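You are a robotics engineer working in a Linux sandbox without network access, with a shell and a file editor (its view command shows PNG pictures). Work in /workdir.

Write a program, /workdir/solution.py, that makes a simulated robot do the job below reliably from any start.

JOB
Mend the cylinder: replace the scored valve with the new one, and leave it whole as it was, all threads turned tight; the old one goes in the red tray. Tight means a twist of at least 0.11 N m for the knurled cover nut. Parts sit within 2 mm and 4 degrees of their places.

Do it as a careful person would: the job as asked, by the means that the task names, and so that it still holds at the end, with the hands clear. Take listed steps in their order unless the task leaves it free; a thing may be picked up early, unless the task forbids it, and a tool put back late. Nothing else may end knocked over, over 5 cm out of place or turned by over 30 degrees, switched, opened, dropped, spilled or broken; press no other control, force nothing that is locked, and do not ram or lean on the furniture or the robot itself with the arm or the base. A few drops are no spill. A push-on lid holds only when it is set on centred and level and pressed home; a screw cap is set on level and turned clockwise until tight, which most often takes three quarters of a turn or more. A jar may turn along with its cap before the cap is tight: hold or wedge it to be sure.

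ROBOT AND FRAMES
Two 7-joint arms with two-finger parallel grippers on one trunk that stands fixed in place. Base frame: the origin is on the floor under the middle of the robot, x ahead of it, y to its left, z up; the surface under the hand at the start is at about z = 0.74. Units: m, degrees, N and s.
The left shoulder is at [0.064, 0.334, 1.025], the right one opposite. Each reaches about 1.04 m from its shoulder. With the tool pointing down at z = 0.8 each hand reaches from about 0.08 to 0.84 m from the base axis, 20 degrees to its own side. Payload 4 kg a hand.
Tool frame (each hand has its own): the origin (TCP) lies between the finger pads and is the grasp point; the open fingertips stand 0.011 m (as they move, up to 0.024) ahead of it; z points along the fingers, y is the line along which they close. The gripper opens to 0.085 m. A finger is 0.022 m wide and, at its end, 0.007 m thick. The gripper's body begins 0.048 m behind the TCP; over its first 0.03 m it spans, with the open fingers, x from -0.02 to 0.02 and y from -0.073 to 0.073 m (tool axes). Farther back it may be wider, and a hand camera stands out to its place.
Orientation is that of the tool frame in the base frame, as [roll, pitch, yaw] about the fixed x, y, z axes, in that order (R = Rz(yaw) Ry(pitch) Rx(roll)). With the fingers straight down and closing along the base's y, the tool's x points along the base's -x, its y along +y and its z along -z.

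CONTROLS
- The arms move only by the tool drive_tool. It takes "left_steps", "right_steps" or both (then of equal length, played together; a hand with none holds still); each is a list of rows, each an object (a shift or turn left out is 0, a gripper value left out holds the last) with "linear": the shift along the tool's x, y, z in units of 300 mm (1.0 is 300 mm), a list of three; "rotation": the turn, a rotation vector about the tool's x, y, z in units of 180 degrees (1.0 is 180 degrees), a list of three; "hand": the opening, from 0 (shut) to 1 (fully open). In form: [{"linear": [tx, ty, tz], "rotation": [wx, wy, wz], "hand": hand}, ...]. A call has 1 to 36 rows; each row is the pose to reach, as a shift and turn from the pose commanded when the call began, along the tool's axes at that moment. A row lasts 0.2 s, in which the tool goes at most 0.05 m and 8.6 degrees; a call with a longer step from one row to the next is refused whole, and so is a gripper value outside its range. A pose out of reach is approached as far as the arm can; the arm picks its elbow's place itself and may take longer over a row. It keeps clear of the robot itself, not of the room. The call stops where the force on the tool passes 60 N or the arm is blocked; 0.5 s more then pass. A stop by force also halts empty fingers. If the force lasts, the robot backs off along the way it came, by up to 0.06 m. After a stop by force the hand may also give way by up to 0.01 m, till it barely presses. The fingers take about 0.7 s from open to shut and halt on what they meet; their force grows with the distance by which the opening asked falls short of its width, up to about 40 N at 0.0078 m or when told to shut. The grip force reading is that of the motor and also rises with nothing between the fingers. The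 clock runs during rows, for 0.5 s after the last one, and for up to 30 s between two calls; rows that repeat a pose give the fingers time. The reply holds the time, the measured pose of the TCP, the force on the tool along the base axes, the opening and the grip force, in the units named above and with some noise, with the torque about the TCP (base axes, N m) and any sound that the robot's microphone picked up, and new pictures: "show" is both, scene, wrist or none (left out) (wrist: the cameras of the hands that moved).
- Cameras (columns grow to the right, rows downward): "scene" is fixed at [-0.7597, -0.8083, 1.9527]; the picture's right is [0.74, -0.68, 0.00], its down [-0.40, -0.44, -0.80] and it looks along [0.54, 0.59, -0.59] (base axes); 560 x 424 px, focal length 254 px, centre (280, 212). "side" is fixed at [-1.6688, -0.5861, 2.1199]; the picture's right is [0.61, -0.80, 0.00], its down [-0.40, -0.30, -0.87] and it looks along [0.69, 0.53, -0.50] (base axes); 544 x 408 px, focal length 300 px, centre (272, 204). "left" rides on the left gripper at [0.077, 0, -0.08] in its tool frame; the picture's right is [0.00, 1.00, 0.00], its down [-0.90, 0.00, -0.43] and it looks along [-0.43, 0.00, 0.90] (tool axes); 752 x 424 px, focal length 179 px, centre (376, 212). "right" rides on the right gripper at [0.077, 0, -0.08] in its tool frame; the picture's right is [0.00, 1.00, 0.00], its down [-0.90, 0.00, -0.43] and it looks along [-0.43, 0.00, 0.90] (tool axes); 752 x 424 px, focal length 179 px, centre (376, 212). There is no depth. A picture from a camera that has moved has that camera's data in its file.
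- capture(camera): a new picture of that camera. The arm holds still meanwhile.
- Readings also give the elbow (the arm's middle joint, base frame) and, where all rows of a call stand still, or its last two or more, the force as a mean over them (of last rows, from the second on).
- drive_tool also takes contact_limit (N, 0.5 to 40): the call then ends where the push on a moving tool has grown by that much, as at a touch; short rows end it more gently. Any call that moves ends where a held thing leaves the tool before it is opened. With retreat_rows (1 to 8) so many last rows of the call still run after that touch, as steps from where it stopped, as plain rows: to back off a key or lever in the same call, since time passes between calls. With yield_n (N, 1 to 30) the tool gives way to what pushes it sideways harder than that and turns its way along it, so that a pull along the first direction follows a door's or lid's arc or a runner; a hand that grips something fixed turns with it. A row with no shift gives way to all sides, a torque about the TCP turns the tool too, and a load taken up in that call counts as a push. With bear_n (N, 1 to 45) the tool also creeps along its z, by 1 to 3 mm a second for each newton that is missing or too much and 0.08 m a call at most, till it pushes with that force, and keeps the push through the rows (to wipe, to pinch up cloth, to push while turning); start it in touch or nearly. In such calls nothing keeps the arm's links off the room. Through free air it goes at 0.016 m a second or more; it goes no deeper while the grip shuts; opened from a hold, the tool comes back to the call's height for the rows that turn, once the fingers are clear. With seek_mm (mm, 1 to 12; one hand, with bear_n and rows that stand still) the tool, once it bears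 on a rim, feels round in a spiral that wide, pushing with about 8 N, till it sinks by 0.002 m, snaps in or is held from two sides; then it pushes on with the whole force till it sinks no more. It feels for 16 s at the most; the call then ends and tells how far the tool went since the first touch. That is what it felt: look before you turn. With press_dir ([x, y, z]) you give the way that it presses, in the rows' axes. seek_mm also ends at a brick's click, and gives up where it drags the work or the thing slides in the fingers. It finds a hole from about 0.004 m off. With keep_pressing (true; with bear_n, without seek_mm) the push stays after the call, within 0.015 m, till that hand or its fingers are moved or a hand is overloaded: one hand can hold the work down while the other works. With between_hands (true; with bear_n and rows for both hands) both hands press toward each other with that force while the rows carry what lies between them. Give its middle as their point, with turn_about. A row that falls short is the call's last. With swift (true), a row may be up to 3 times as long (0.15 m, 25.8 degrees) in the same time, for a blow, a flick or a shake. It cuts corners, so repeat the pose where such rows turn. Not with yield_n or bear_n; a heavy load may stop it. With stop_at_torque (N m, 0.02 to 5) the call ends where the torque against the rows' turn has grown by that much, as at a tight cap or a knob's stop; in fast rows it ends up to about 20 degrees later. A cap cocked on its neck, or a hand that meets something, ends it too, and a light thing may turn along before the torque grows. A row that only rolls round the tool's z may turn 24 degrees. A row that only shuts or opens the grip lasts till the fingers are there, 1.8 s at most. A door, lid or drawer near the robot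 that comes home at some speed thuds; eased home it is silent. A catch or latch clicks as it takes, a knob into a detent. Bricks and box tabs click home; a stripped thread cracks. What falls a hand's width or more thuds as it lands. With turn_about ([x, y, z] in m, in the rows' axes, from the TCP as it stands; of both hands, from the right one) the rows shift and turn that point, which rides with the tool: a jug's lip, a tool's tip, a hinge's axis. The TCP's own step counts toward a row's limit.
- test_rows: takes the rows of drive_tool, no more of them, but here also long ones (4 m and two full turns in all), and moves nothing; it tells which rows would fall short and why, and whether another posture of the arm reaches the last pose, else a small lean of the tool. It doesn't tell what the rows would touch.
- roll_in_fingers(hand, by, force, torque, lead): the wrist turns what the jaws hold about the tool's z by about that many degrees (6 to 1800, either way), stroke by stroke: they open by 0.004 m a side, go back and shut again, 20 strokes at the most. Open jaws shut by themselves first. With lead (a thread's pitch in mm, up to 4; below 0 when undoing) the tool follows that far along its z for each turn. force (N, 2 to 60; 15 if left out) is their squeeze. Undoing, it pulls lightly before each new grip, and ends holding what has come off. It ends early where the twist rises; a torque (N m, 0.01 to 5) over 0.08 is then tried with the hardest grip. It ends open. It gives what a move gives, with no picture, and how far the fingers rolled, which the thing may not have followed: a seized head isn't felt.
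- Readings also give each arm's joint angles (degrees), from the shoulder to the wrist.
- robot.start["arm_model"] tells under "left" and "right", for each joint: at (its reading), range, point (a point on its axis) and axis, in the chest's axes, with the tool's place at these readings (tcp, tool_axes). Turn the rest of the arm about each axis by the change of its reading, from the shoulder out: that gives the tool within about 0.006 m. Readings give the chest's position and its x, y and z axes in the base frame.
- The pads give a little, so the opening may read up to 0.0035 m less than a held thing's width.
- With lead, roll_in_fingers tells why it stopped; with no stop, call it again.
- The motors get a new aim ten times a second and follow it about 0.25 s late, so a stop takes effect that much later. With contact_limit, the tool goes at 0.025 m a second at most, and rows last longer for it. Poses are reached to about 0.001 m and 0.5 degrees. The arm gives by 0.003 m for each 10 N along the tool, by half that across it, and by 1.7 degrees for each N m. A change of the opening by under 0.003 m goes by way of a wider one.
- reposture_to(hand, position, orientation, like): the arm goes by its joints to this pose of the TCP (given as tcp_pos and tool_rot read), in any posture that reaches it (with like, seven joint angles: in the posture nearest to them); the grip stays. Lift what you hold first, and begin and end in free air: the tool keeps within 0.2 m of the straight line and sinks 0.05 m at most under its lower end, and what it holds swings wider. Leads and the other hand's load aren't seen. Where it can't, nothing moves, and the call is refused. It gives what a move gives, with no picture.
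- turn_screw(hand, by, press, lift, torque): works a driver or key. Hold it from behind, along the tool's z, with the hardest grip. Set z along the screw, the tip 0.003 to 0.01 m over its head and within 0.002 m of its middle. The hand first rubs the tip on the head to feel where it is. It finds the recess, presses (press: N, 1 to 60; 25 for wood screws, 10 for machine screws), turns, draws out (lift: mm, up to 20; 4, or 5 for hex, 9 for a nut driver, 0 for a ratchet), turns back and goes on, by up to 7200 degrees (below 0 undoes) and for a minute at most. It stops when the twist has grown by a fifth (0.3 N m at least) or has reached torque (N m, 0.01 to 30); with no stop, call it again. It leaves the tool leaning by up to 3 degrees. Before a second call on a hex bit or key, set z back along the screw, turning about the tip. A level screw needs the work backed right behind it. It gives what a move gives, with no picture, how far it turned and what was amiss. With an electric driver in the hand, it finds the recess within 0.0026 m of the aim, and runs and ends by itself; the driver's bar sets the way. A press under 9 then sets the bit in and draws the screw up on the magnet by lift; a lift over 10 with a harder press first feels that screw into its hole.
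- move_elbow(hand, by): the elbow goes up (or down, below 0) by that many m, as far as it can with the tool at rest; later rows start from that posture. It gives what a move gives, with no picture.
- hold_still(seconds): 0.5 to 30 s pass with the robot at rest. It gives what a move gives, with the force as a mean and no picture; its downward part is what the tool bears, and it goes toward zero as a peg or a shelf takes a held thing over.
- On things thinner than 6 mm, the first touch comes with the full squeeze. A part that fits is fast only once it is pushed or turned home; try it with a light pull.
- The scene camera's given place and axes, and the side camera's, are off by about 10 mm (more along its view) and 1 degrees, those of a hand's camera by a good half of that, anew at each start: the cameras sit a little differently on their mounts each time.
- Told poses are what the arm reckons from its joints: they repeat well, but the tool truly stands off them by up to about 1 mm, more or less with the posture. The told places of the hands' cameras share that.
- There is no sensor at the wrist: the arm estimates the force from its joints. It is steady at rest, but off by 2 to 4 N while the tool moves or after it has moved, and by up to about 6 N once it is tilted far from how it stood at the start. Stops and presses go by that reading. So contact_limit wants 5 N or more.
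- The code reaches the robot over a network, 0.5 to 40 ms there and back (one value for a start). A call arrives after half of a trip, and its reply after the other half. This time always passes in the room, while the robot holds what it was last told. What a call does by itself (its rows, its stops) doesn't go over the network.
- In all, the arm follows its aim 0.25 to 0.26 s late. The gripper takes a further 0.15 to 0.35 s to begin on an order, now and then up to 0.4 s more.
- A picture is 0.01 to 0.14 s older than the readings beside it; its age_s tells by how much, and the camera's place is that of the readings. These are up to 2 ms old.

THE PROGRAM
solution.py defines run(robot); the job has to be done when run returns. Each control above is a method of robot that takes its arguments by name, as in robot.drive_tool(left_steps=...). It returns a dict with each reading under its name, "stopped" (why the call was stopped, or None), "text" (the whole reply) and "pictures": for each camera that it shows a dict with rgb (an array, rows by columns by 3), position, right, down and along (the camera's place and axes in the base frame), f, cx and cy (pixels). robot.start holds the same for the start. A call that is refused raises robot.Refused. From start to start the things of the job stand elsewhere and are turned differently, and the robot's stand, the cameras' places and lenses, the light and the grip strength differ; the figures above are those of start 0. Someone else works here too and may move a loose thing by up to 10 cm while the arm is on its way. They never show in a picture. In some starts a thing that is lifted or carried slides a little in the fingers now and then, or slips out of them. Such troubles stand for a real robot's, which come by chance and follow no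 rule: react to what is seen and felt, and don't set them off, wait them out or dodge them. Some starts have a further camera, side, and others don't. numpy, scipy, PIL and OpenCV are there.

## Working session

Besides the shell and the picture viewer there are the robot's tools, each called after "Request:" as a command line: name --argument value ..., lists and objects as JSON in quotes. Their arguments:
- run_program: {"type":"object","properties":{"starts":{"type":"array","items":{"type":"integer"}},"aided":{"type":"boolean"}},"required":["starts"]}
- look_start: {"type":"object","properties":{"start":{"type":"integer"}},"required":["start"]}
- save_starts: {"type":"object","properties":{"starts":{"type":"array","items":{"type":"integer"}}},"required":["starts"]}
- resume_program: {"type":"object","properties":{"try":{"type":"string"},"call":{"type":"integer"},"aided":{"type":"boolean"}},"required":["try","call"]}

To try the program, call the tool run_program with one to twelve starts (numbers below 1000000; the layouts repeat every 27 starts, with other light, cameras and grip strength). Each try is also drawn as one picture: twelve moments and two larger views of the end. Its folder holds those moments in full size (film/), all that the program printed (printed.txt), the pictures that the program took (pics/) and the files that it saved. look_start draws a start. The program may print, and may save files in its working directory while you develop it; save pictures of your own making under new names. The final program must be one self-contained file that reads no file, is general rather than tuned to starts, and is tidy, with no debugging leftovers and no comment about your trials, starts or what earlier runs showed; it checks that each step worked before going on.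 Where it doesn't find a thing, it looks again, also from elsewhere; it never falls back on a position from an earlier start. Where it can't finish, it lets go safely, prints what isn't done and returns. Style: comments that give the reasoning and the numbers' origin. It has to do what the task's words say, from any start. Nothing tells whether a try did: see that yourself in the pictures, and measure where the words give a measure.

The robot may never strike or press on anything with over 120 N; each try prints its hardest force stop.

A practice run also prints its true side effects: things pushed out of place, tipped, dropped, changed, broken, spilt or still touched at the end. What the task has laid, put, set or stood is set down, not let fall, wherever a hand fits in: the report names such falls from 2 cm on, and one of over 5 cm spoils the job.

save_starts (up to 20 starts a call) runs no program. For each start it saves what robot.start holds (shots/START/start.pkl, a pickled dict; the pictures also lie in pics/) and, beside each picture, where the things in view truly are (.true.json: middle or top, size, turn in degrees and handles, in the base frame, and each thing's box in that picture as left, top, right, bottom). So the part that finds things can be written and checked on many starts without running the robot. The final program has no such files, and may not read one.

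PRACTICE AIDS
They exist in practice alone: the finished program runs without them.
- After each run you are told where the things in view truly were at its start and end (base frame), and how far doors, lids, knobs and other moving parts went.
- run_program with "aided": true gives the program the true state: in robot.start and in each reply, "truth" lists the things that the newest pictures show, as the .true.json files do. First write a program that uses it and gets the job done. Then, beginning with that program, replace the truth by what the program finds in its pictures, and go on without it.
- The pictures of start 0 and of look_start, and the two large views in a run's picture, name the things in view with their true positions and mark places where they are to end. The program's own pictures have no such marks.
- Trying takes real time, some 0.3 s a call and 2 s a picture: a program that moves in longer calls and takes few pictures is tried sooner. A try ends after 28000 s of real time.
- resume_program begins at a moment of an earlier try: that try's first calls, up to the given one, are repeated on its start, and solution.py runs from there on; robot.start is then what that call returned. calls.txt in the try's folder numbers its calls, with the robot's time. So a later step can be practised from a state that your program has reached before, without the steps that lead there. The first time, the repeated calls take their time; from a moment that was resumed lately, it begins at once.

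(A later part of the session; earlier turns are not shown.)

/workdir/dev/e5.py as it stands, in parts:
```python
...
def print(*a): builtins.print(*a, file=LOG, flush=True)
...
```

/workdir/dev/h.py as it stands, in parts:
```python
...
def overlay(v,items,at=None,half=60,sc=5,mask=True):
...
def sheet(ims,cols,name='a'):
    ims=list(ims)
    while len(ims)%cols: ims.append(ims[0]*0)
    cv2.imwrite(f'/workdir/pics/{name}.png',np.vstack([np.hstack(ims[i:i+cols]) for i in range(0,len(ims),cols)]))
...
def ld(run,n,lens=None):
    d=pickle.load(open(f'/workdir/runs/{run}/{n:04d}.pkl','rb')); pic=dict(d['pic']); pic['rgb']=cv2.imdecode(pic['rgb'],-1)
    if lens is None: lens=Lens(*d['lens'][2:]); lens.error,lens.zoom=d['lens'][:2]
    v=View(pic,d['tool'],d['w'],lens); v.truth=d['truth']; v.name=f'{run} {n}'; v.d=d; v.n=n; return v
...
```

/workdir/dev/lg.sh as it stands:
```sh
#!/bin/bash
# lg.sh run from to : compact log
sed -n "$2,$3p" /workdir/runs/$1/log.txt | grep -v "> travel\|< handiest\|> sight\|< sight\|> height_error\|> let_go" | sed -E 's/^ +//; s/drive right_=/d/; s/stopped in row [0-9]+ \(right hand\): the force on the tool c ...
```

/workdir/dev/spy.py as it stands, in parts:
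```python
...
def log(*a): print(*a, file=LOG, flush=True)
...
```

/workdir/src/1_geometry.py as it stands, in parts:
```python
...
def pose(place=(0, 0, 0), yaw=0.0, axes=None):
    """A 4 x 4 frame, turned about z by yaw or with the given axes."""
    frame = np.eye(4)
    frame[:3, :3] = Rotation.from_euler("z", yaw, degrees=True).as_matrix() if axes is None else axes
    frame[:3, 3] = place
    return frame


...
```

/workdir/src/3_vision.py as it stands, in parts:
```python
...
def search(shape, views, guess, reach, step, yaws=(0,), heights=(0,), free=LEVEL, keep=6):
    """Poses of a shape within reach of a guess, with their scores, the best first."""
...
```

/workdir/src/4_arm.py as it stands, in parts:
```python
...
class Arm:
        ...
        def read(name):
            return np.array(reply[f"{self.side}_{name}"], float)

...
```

```bash
cd /workdir; for s in 12 9; do n=$(wc -l < runs/013_start$s/log.txt); echo == $s; dev/lg.sh 013_start$s $((n-34)) $((n-18)) 235 | sed 's/ T [a-z]* \[.*//'; done; echo == 14; grep "roll_" runs/013_start14/log.txt | sed -E 's/^ +//' | cut -c1-230 | sed -n '3,6p'; grep -c . runs/013_start15/log.txt; grep -n "stopped in" runs/013_start1[357]/log.txt | grep -v "changed by as\|left the tool" | sed -E 's/ +/ /g; s/runs.013_//' | cut -c1-290 | head -8
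```

```text
== 12
#93 d9 contac=8 [422.5,-512.6,765.8] [-179.8,0.1,62.2] F [-1,-1.9,-0.2] Mz -0.06 w 29.4 0 j -12.7 72.8
#94 d1 [422.5,-512.6,765.8] [-179.8,0.1,62.2] F [-0.8,-1.8,-0.1] Mz -0.06 w 14.7 41.2 j -12.7 72.8
#95 d9 contac=20 [422.7,-513.1,790.1] [-179.8,0.1,62.2] F [0.6,-0.2,-1.7] Mz -0.18 w 14.7 41 j -14.3 73.8
< pick = True
> lower_on nut 1 <583.7 -511.1 846.2 y-57.9 t0>
#96 d6 [422,-512.3,905.1] [-179.8,0.1,62.2] F [-0.3,0,-0.8] Mz -0.08 w 14.7 40.1 j -19.5 79
INJECT [ 476. -512. 905.]
#98 d8 [476.2,-511.6,905.1] [-179.8,0.1,62.2] F [0.1,0.3,-1.7] Mz -0.12 w 0 33 j -18.8 75.6
> recover nut 1
#99 d3 [476.2,-511.6,905] [-179.8,0.1,62.2] F [-0.2,0.1,-1.9] Mz -0.13 w 0 33.3 j -18.8 75.6
> look_round [476.2,-511.4,834]
#100 d6 [402,-523.7,944] [180,0.2,89.9] F [-0.4,-1.2,-1.3] Mz -0.1 w 85.1 0 j -27.4 108.4
#101 d3 [417.5,-524.2,943.9] [180,0.1,89.9] F [-0.3,-0.4,-0.8] Mz -0.09 w 85.1 0 j -27.1 106.9
> stand_clear 
#102 d6 [391.2,-524.8,1040.2] [180,0.2,89.9] F [-0.2,-1,-0.5] Mz -0.11 w 85.1 0 j -28.1 113.6
== 9
#162 d13 [536.5,-495.8,918] [179.9,0.1,-0.3] F [1.3,0,0.4] Mz 0.11 w 84.8 0.1 j 0.8 19.4
#163 d3 [536.5,-495.7,918] [179.9,0.1,0.2] F [0.4,-0.4,1.2] Mz 0.12 w 84.8 0.1 j 0.6 19.8
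#164 capture
#165 d13 [536.2,-496.4,918.7] [-179.8,0,89.9] F [0.5,-0.9,0.6] Mz 0 w 84.8 0 j -22 97.7
#166 d3 [536.1,-496.4,918.6] [-179.8,0,89.8] F [0,-0.7,0.4] Mz 0.02 w 84.8 0 j -22 97.7
#167 d3 [536.1,-496.4,918.6] [-179.8,0,89.8] F [-0.4,-0.9,0.4] Mz 0.01 w 84.8 0 j -22 97.7
#168 d3 [536.5,-495.5,918.2] [-179.8,0,90.3] F [0.3,0.4,1.1] Mz -0.03 w 84.8 0.2 j -22.1 97.9
#169 capture
< look_round = [V V V]
< match nut 1 [V V V] [540.9,-486.8,840.7] True = [<546.9 -486.8 846.6 y103.9 t86.1> 0.35]
> look_round [926.2,-397,746.2]
#170 d21 [697.6,-454.9,1057.9] [180,-0.1,90.3] F [1,-0.2,0.8] Mz 0.02 w 84.8 0 j -17.6 101
#171 d6 [697.6,-455,1058] [180,-0.1,90.3] F [1.2,0.4,0.9] Mz 0.01 w 84.8 0 j -17.6 101
> stand_clear 
#172 d10 [520.7,-499,905.3] [-179.9,-0.1,90.2] F [2.1,-0.1,0.3] Mz 0.08 w 84.8 0 j -21.7 98.8
== 14
#69 roll_ by=-1800 lead=-1.0 force=40 t 319.5 [516.1, -512.4, 877.0] [179.6, 0.8, 179.2] F [1.7, -0.8, -2.0] Mz -0.16 w 15.0 33.5 j -54.2 168.2 -720.0  it has come off its thread and is still held  T knurled [516.0, -512.0, 857.0]
#125 roll_ by=-1800 lead=-1.0 force=40 t 432.8 [516.7, -511.7, 872.4] [-179.9, -0.2, 57.6] F [1.1, -1.9, -0.4] Mz -0.17 w 24.8 0.0 j -16.0 69.9 -126.0  it turns too hard, or the strokes slip, at about 0.33 N m  T knurled [517.0, -
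#126 roll_ by=-1800 lead=-1.0 force=40 t 500.4 [517.1, -511.4, 874.2] [-179.7, 0.2, -175.3] F [1.1, -2.0, -2.5] Mz -0.05 w 24.1 0.1 j -56.1 171.3 -671.0    T knurled [516.0, -512.0, 852.0] -67.0 0
#127 roll_ by=-1800 lead=-1.0 force=40 t 547.3 [516.1, -512.6, 874.8] [179.3, 0.1, 56.9] F [1.8, 0.0, -1.2] Mz 0.05 w 23.5 0.1 j -22.4 64.8 -195.0  it turns too hard, or the strokes slip, at about 0.32 N m  T knurled [516.0, -511.
590
start15/log.txt:586: #282 drive right_=6 t 619.8 [527.4, -404.5, 869.1] [178.2, -1.1, -21.9] F [-0.6, 3.2, 2.8] Mz 0.27 w 31.7 0.4 j 11.6 -8.4 stopped in row 4 (right hand): the force on the tool passed its limit at 93 N (the readings are from after the T knurled [583.0, -429.0, 846.0] -90
```

```bash
cd /workdir && dev/lg.sh 013_start15 578 587 260; for s in 13 17; do echo == $s; n=$(grep -n "> stand_clear" runs/013_start$s/log.txt | cut -d: -f1); sed -n "$((n-5)),$((n-1))p" runs/013_start$s/log.txt | sed -E 's/ +/ /g; s/ T [a-z]* \[.*//' | cut -c1-200; done; cat > dev/ev.py <<'E'
import sys,re,glob
for f in sorted(glob.glob(f'/workdir/runs/{sys.argv[1]}*/log.txt')):
    print('==',f.split('/')[-2]); T=''
    for i,l in enumerate(open(f)):
        l=l.strip()
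        if ' T ' in l: T=l.split(' T ')[1].replace('.0','').replace(', ',',')
        if l.startswith(('INJECT','CYCLE','ONSTUD','> recover','< pick = False','< lower_on = False','< set_down = False','< check_seat = False')): print(i+1,l[:50],'|',T if 'False' in l else '')
        elif l.startswith('< match') and len(sys.argv)>2 and prev.startswith('< look_round'): print(i+1,'  close',l.split('=')[1].strip(),'|',T)
        elif l.startswith('< aim_at') and len(sys.argv)>2 and not 't180.0' in l and l[:18]!=globals().get('la'): print(i+1,'  ',l[:70]); la=l[:18]
        prev=l
E
python dev/ev.py 013 1
```

```text
#279 capture T knurled [583,-429,846] -90 0
< search NUT [V] <518.3 -403.6 759.8 y123.6 t95.7> 14 2 [0] = [[<518.5 -404.4 759.8 y128.2 t95.7> 0.56]]
> aim_at nut 2
#280 d16 [524,-406.3,905.5] [179.9,0,-22] F [-0.2,0.6,0.8] Mz 0.1 w 29.1 0.1 j 10.9 -6.8 T knurled [583,-429,846] -90 0
#281 d3 [524,-406.2,904.6] [179.9,0,-22] F [0.4,0.7,1.2] Mz 0.13 w 29.1 0 j 10.9 -6.8 T knurled [583,-429,846] -90 0
#282 d6 [527.4,-404.5,869.1] [178.2,-1.1,-21.9] F [-0.6,3.2,2.8] Mz 0.27 w 31.7 0.4 j 11.6 -8.4 stopped in row 4 (right hand): the force on the tool passed its limit at 93 N (the readings are from after the T knurled [583,-429,846] -90 0
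> stand_clear 
== 13
 #209 drive right_=3 t 801.1 [479.5, -462.6, 904.7] [-179.9, 0.0, 64.5] F [-0.5, 0.6, 0.3] Mz 0.01 w 0.0 23.0 j -24.6 68.9
 > look_round [479.5, -462.4, 834.0]
 > travel <454.6 -460.1 944.0 y90.0 t180.0>
 #210 drive right_=6 t 802.9 [436.4, -476.9, 944.0] [179.9, -0.2, 90.0] F [-0.6, -0.1, -1.3] Mz -0.2 w 84.8 0.0 j -32.9 97.6
 #211 drive right_=3 t 804.0 [441.6, -471.7, 944.2] [180.0, -0.2, 90.0] F [-0.5, -0.3, -0.8] Mz -0.32 w 84.8 0.1 j -32.9 96.6
== 17
 > travel <594.8 -559.9 791.2 y43.4 t160.0> 26.43
 #412 drive right_=6 t 819.0 [594.9, -581.7, 905.2] [180.0, 19.9, -43.0] F [0.4, -0.5, -0.5] Mz 0.11 w 29.1 0.1 j 2.5 -15.0
 #413 drive right_=13 t 822.2 [594.5, -559.7, 905.1] [180.0, 20.1, 43.5] F [0.7, -1.6, 0.6] Mz -0.09 w 26.1 0.0 j -3.0 53.5
 #414 drive right_=6 t 823.9 [596.5, -570.5, 806.9] [-178.7, 18.7, 43.9] F [0.1, -14.7, 21.6] Mz 0.31 w 26.1 0.1 j -3.3 52.3
 #415 drive right_=3 t 825.1 [596.4, -571.0, 805.7] [-178.7, 18.8, 43.9] F [-0.3, -17.3, 25.7] Mz 0.35 w 26.1 0.1 j -3.3 52.3
== 013_start0
91   close [<521.4 -607.2 740.4 y-0.2 t0.0> 0.64] (0.2s) | knurled [517,-511,846] -90 0
121   close [<557.7 -317.6 740.4 y-166.0 t0.0> 0.44] (0.3s) | new [555,-319,750] -166 0
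199 INJECT [ 517. -511.  905.] | 
201 > recover nut 3 | 
249   close [<517.0 -510.8 846.7 y-2.8 t0.0> 0.60] (0.6s) | knurled [517,-511,852] -50 0
283 ONSTUD True | 
290 > recover nut 3 | 
340   close [<517.1 -511.0 846.4 y-5.5 t0.0> 0.58] (0.6s) | knurled [517,-511,852] -9 0
372 ONSTUD True | 
379 > recover nut 3 | 
432   close [<517.0 -511.0 846.4 y19.2 t0.0> 0.53] (0.5s) | knurled [517,-511,852] 164 0
== 013_start12
90   close [<545.2 -644.6 740.2 y-90.0 t0.0> 0.61] (0.2s) | knurled [517,-511,846] -90 0
121   close [<514.7 -275.7 740.2 y142.6 t0.0> 0.37] (0.3s) | new [513,-274,750] 142 0
194 INJECT [ 476. -512.  905.] | 
196 > recover nut 1 | 
== 013_start13
87   close [<545.6 -644.2 740.3 y-89.9 t0.0> 0.64] (0.2s) | knurled [517,-511,846] -90 0
115   close [<417.7 -426.9 740.3 y-7.1 t0.0> 0.41] (0.3s) | new [419,-428,750] -7 0
194 INJECT [ 517. -428.  892.] | 
196 > recover nut 2 | 
250   close [<517.3 -427.6 846.3 y35.7 t0.0> 0.53] (0.4s) | knurled [517,-428,852] -108 0
279 ONSTUD True | 
286 > recover nut 2 | 
346   close [<517.2 -427.7 846.2 y4.7 t0.0> 0.57] (0.5s) | knurled [516,-429,852] 164 0
375 ONSTUD True | 
401 CYCLE nut 2 cyl 441.0 | 
436 INJECT [ 479. -462.  905.] | 
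438 > recover nut 2 | 
== 013_start14
83   close [<545.4 -645.1 740.3 y-90.1 t0.0> 0.63] (0.2s) | knurled [517,-511,846] -90 0
113   close [<368.9 -321.9 740.3 y130.0 t0.0> 0.41] (0.3s) | new [367,-320,750] 130 0
191 INJECT [ 517. -511.  892.] | 
193 > recover nut 3 | 
247   close [<517.0 -511.6 846.3 y-30.3 t0.0> 0.57] (0.5s) | knurled [516,-511,852] -69 0
== 013_start15
87   close [<422.6 -527.5 739.7 y12.4 t0.0> 0.59] (0.2s) | knurled [517,-511,846] -90 0
119   close [<459.7 -296.8 739.7 y-90.8 t0.0> 0.41] (0.3s) | new [461,-298,750] -91 0
199 INJECT [ 491. -428.  905.] | 
201 > recover nut 2 | 
259   close [<387.3 -442.3 747.4 y94.7 t86.4> 0.38] (0.5s) | knurled [395,-440,747] -65 90
321   close [<387.6 -442.3 748.4 y-26.6 t88.7> 0.40] (0.5s) | knurled [395,-440,747] -65 90
358 > recover nut 2 | 
402   close [<423.7 -407.5 739.7 y52.3 t0.0> 0.58] (0.5s) | knurled [425,-407,746] -82 180
447 ONSTUD True | 
471 CYCLE nut 2 cyl 208.0 | 
511 INJECT [ 515. -428.  891.] | 
513 > recover nut 2 | 
568   close [<518.3 -403.6 759.8 y123.6 t95.7> 0.59] (0.4s) | knurled [583,-429,846] -90 0
== 013_start17
89   close [<545.3 -644.5 740.2 y-90.2 t0.0> 0.62] (0.2s) | knurled [517,-511,846] -90 0
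119   close [<519.4 -318.5 740.2 y-21.0 t0.0> 0.39] (0.3s) | new [521,-319,750] -20 0
195 INJECT [ 557. -512.  905.] | 
197 > recover nut 1 | 
258   close [<587.6 -574.4 748.2 y-148.8 t87.7> 0.51] (0.4s) | knurled [583,-570,747] -134 90
277    < aim_at = [<588.7 -576.2 768.6 y137.1 t160.0> 15.60] (0.6s)
286    < aim_at = [<588.6 -576.3 768.6 y136.1 t160.0> 15.60] (0.6s)
290 > recover nut 1 | 
336   close [<587.9 -575.0 747.6 y-45.0 t91.3> 0.48] (0.4s) | knurled [583,-570,747] -134 90
337 < pick = False (3.4s) | knurled [583,-570,747] -134 90
354    < aim_at = [<584.4 -572.3 767.8 y-47.8 t160.0> 15.41] (0.6s)
366    < aim_at = [<589.0 -576.2 767.8 y-43.3 t160.0> 15.41] (0.6s)
371 > recover nut 1 | 
416   close [<577.0 -564.4 749.1 y-132.8 t105.9> 0.49] (0.6s) | knurled [583,-570,747] -134 90
417 < pick = False (3.6s) | knurled [583,-570,747] -134 90
434    < aim_at = [<587.0 -573.9 766.4 y-41.0 t160.0> 15.59] (0.6s)
448 > recover nut 1 | 
503   close [<587.5 -574.2 747.6 y63.2 t86.6> 0.48] (0.5s) | knurled [583,-570,747] -134 90
504 < pick = False (5.1s) | knurled [583,-570,747] -134 90
522    < aim_at = [<588.6 -576.4 768.0 y130.9 t160.0> 15.58] (0.6s)
532    < aim_at = [<588.7 -576.0 768.0 y134.5 t160.0> 15.58] (0.6s)
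536 > recover nut 1 | 
583   close [<587.6 -574.6 747.4 y-143.0 t89.1> 0.48] (0.5s) | knurled [583,-570,747] -134 90
584 < pick = False (3.5s) | knurled [583,-570,747] -134 90
603    < aim_at = [<583.9 -572.2 767.8 y131.5 t160.0> 15.60] (0.6s)
615    < aim_at = [<589.0 -576.1 767.8 y137.0 t160.0> 15.60] (0.6s)
620 > recover nut 1 | 
663   close [<587.3 -575.0 747.9 y-141.1 t89.1> 0.49] (0.5s) | knurled [583,-570,747] -134 90
664 < pick = False (3.2s) | knurled [583,-570,747] -134 90
681    < aim_at = [<588.5 -577.0 768.2 y-48.5 t160.0> 15.53] (0.6s)
690    < aim_at = [<589.1 -575.8 768.2 y-43.0 t160.0> 15.53] (0.6s)
694 > recover nut 1 | 
740   close [<586.6 -574.6 746.9 y-140.6 t86.2> 0.46] (0.7s) | knurled [583,-570,747] -134 90
741 < pick = False (3.3s) | knurled [583,-570,747] -134 90
760    < aim_at = [<593.9 -578.8 767.3 y136.9 t160.0> 15.59] (0.7s)
772    < aim_at = [<588.5 -576.3 767.3 y134.1 t160.0> 15.59] (0.6s)
777 > recover nut 1 | 
824   close [<587.4 -574.9 748.2 y89.5 t87.5> 0.49] (0.4s) | knurled [583,-570,747] -134 90
825 < pick = False (3.4s) | knurled [583,-570,747] -134 90
843    < aim_at = [<589.1 -575.8 768.7 y-42.9 t160.0> 15.51] (0.6s)
== 013_start18
86   close [<668.6 -652.2 740.2 y41.1 t0.0> 0.58] (0.2s) | knurled [634,-561,846] -90 0
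115   close [<654.8 -328.8 740.2 y-121.4 t0.0> 0.40] (0.3s) | new [653,-331,750] -122 0
197 INJECT [ 566. -479.  878.] | 
205 ONSTUD True | 
212 > recover nut 2 | 
268   close [<566.4 -478.8 846.2 y77.2 t0.0> 0.55] (0.7s) | knurled [567,-478,852] -63 0
297 ONSTUD True | 
304 > recover nut 2 | 
358   close [None 0.00] (0.6s) | knurled [567,-478,852] 54 0
374   close [<556.7 -517.1 859.5 y109.0 t84.2> 0.28] (0.6s) | knurled [567,-478,852] 54 0
391   close [<566.4 -478.7 846.4 y5.5 t0.0> 0.56] (0.5s) | knurled [567,-478,852] 54 0
== 013_start9
93   close [<545.2 -643.8 740.0 y-89.8 t0.0> 0.61] (0.2s) | knurled [517,-511,846] -90 0
124   close [<388.5 -331.1 740.0 y42.3 t0.0> 0.35] (0.3s) | new [390,-331,750] 42 0
201 INJECT [ 557. -511.  905.] | 
203 > recover nut 1 | 
259   close [<546.9 -487.4 848.0 y97.9 t83.1> 0.41] (0.5s) | knurled [541,-488,848] 82 90
276    < aim_at = [<539.1 -476.4 868.5 y97.4 t160.0> 13.30] (0.4s)
288    < aim_at = [<532.4 -485.6 868.5 y-174.5 t160.0> 15.60] (0.4s)
292 > recover nut 1 | 
346   close [<546.9 -486.8 846.6 y103.9 t86.1> 0.35] (0.6s) | knurled [541,-487,848] 82 90
```

```bash
cd /workdir && cat > dev/v5.py <<'E'
exec(open('dev/h.py').read())
def upto(run,line): 
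    import re
    return [int(m.group(1)) for l in open(f'runs/{run}/log.txt').readlines()[:line] if (m:=re.search(r'#(\d+) capture',l))]
ims=[]
for run,line,p in (('013_start15',568,(525,-407,757)),('013_start17',336,(583,-570,747)),('013_start9',259,(541,-488,848))):
    for n in upto(run,line)[-3:]:
        v=ld(run,n); ims.append(overlay(v,[(None,pose(p))],half=55,sc=3,mask=False))
    n=upto(run,line+22)[-1]; v=ld(run,n); ims.append(overlay(v,[(None,pose(p))],half=55,sc=3,mask=False))
sheet(ims,4)
E
python dev/v5.py; dev/lg.sh 013_start9 289 291 200; dev/lg.sh 013_start17 287 289 200;dev/lg.sh 013_start17 367 370 200; for s in 0 13 18; do echo $s; grep "roll_\|ONSTUD" runs/013_start$s/log.txt | sed -E 's/^ +//; s/by=.*force=40//; s/\] \[.*Mz/]/; s/j [-0-9.]* [-0-9.]*//; s/, or the strokes slip//' | cut -c1-170 | sed -n '4,11p'; done
```

```text
#143 d8 contac=8 [527.9,-486.5,879.9] [-180,19.9,-174.4] F [0.8,-1.8,0.5] Mz 0.23 w 29.3 0 j -61.1 162.7 TOUCHnow l T knurled [541,-487,848] 82 90
#144 d1 [527.9,-486.4,879.9] [180,20,-174.4] F [1.2,-1.4,0.1] Mz 0.22 w 29.3 0 j -61.1 162.6 T knurled [541,-487,848] 82 90
#145 d4 [524.6,-486.7,891] [180,20,-174.4] F [0.6,-1.9,0.1] Mz 0.14 w 29.3 0 j -62.9 163.9 T knurled [541,-487,848] 82 90
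#143 d8 contac=8 [592.9,-580.3,784.8] [-179.9,-20,136.3] F [0.3,-0.7,0.2] Mz -0.08 w 29.7 0.1 j -30.7 154.1 TOUCHnow l T knurled [583,-570,747] -134 90
#144 d1 [593,-580.3,784.8] [-180,-20,136.3] F [-0.1,-1,-0.2] Mz -0.05 w 29.7 0.3 j -30.7 154.1 T knurled [583,-570,747] -134 90
#145 d3 [594.5,-582.1,790.9] [179.9,-19.9,136.3] F [-0.8,-0.3,-0.4] Mz -0.07 w 29.1 0.1 j -30.7 154.4 T knurled [583,-570,747] -134 90
#182 d8 contac=8 [593,-580.6,784.4] [179.9,20,-43.2] F [-0.9,-1.2,-0.1] Mz -0.16 w 29.1 0.2 j 7 -11.9 TOUCHnow l T knurled [583,-570,747] -134 90
#183 d1 [593,-580.7,784.4] [180,20,-43.2] F [-0.6,-1.9,-0.1] Mz -0.16 w 29.1 0.3 j 6.9 -11.9 T knurled [583,-570,747] -134 90
#184 d3 [595.7,-581.5,790.3] [180,20,-43.2] F [-1.1,-2.5,-1.3] Mz -0.25 w 29.1 0 j 6.9 -12.1 T knurled [583,-570,747] -134 90
#185 d3 [595.6,-581.4,790.2] [180,20,-43.2] F [-1.2,-2.5,-1.3] Mz -0.24 w 29.1 0 j 6.9 -12.1 T knurled [583,-570,747] -134 90
0
#126 roll_  t 478.6 [516.8, -510.7, 874.4] -0.06 w 24.8 0.1  -556.0    T knurled [517.0, -511.0, 852.0] -48.0 0
#127 roll_  t 546.2 [517.5, -510.8, 875.9] 0.06 w 24.8 0.1  -681.0    T knurled [517.0, -511.0, 852.0] -48.0 0
#128 roll_  t 622.4 [516.6, -510.8, 877.2] 0.2 w 24.5 0.1  -393.0    T knurled [517.0, -511.0, 852.0] -48.0 0
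#129 roll_  t 685.6 [515.7, -510.6, 883.7] -0.04 w 15.3 40.4  -342.0  it has come off its thread and is still held  T knurled [517.0, -511.0, 857.0] -7.0 0
ONSTUD True
#162 roll_  t 779.0 [517.4, -510.6, 872.4] -0.08 w 24.8 0.1  -224.0  it turns too hard, at about 0.38 N m  T knurled [517.0, -511.0, 852.0] -8.0 0
#163 roll_  t 847.4 [517.2, -510.8, 874.1] 0.08 w 24.8 0.0  -691.0    T knurled [517.0, -511.0, 852.0] -5.0 0
#164 roll_  t 921.1 [516.4, -510.5, 874.8] -0.03 w 24.5 0.0  -352.0  it turns too hard, at about 0.38 N m  T knurled [517.0, -511.0, 852.0] -5.0 0
13
#129 roll_  t 438.3 [517.9, -427.8, 872.5] -0.2 w 24.8 0.1  -159.0  it turns too hard, at about 0.29 N m  T knurled [517.0, -429.0, 852.0] -108.0 0
#130 roll_  t 517.9 [517.7, -428.2, 874.0] -0.02 w 24.8 0.1  -693.0    T knurled [516.0, -429.0, 852.0] -106.0 0
#131 roll_  t 600.6 [517.1, -427.2, 875.2] -0.18 w 24.8 0.0  -783.0    T knurled [516.0, -429.0, 852.0] -106.0 0
#132 roll_  t 612.1 [517.8, -427.0, 880.6] -0.15 w 16.0 29.0  -270.0  it has come off its thread and is still held  T knurled [516.0, -428.0, 857.0] 164.0 1
ONSTUD True
#174 roll_  t 742.1 [517.2, -428.0, 872.5] -0.06 w 24.8 0.1  -454.0    T knurled [517.0, -428.0, 852.0] 165.0 0
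#175 roll_  t 753.6 [517.4, -428.3, 878.0] -0.11 w 16.0 28.8  -260.0  it has come off its thread and is still held  T knurled [516.0, -428.0, 858.0] 65.0 1
ONSTUD True
18
ONSTUD True
#132 roll_  t 467.8 [567.8, -479.2, 874.4] -0.09 w 24.4 0.1  -641.0    T knurled [567.0, -478.0, 852.0] -65.0 0
#133 roll_  t 532.1 [566.6, -478.8, 874.6] -0.03 w 23.2 0.0  -368.0    T knurled [567.0, -478.0, 852.0] -63.0 0
#134 roll_  t 585.3 [566.4, -479.1, 880.9] -0.08 w 16.0 22.4  -368.0  it has come off its thread and is still held  T knurled [566.0, -479.0, 858.0] 55.0 1
ONSTUD True
#192 roll_  t 690.6 [566.3, -478.8, 872.7] 0.01 w 24.0 0.1  -138.0  it turns too hard, at about 0.24 N m  T knurled [567.0, -478.0, 852.0] 50.0 0
#193 roll_  t 769.7 [566.0, -479.4, 874.0] -0.17 w 25.2 0.1  -694.0    T knurled [567.0, -478.0, 852.0] 54.0 0
#194 roll_  t 835.1 [566.6, -479.0, 875.5] -0.04 w 23.2 0.2  -508.0    T knurled [567.0, -478.0, 852.0] 54.0 0
```

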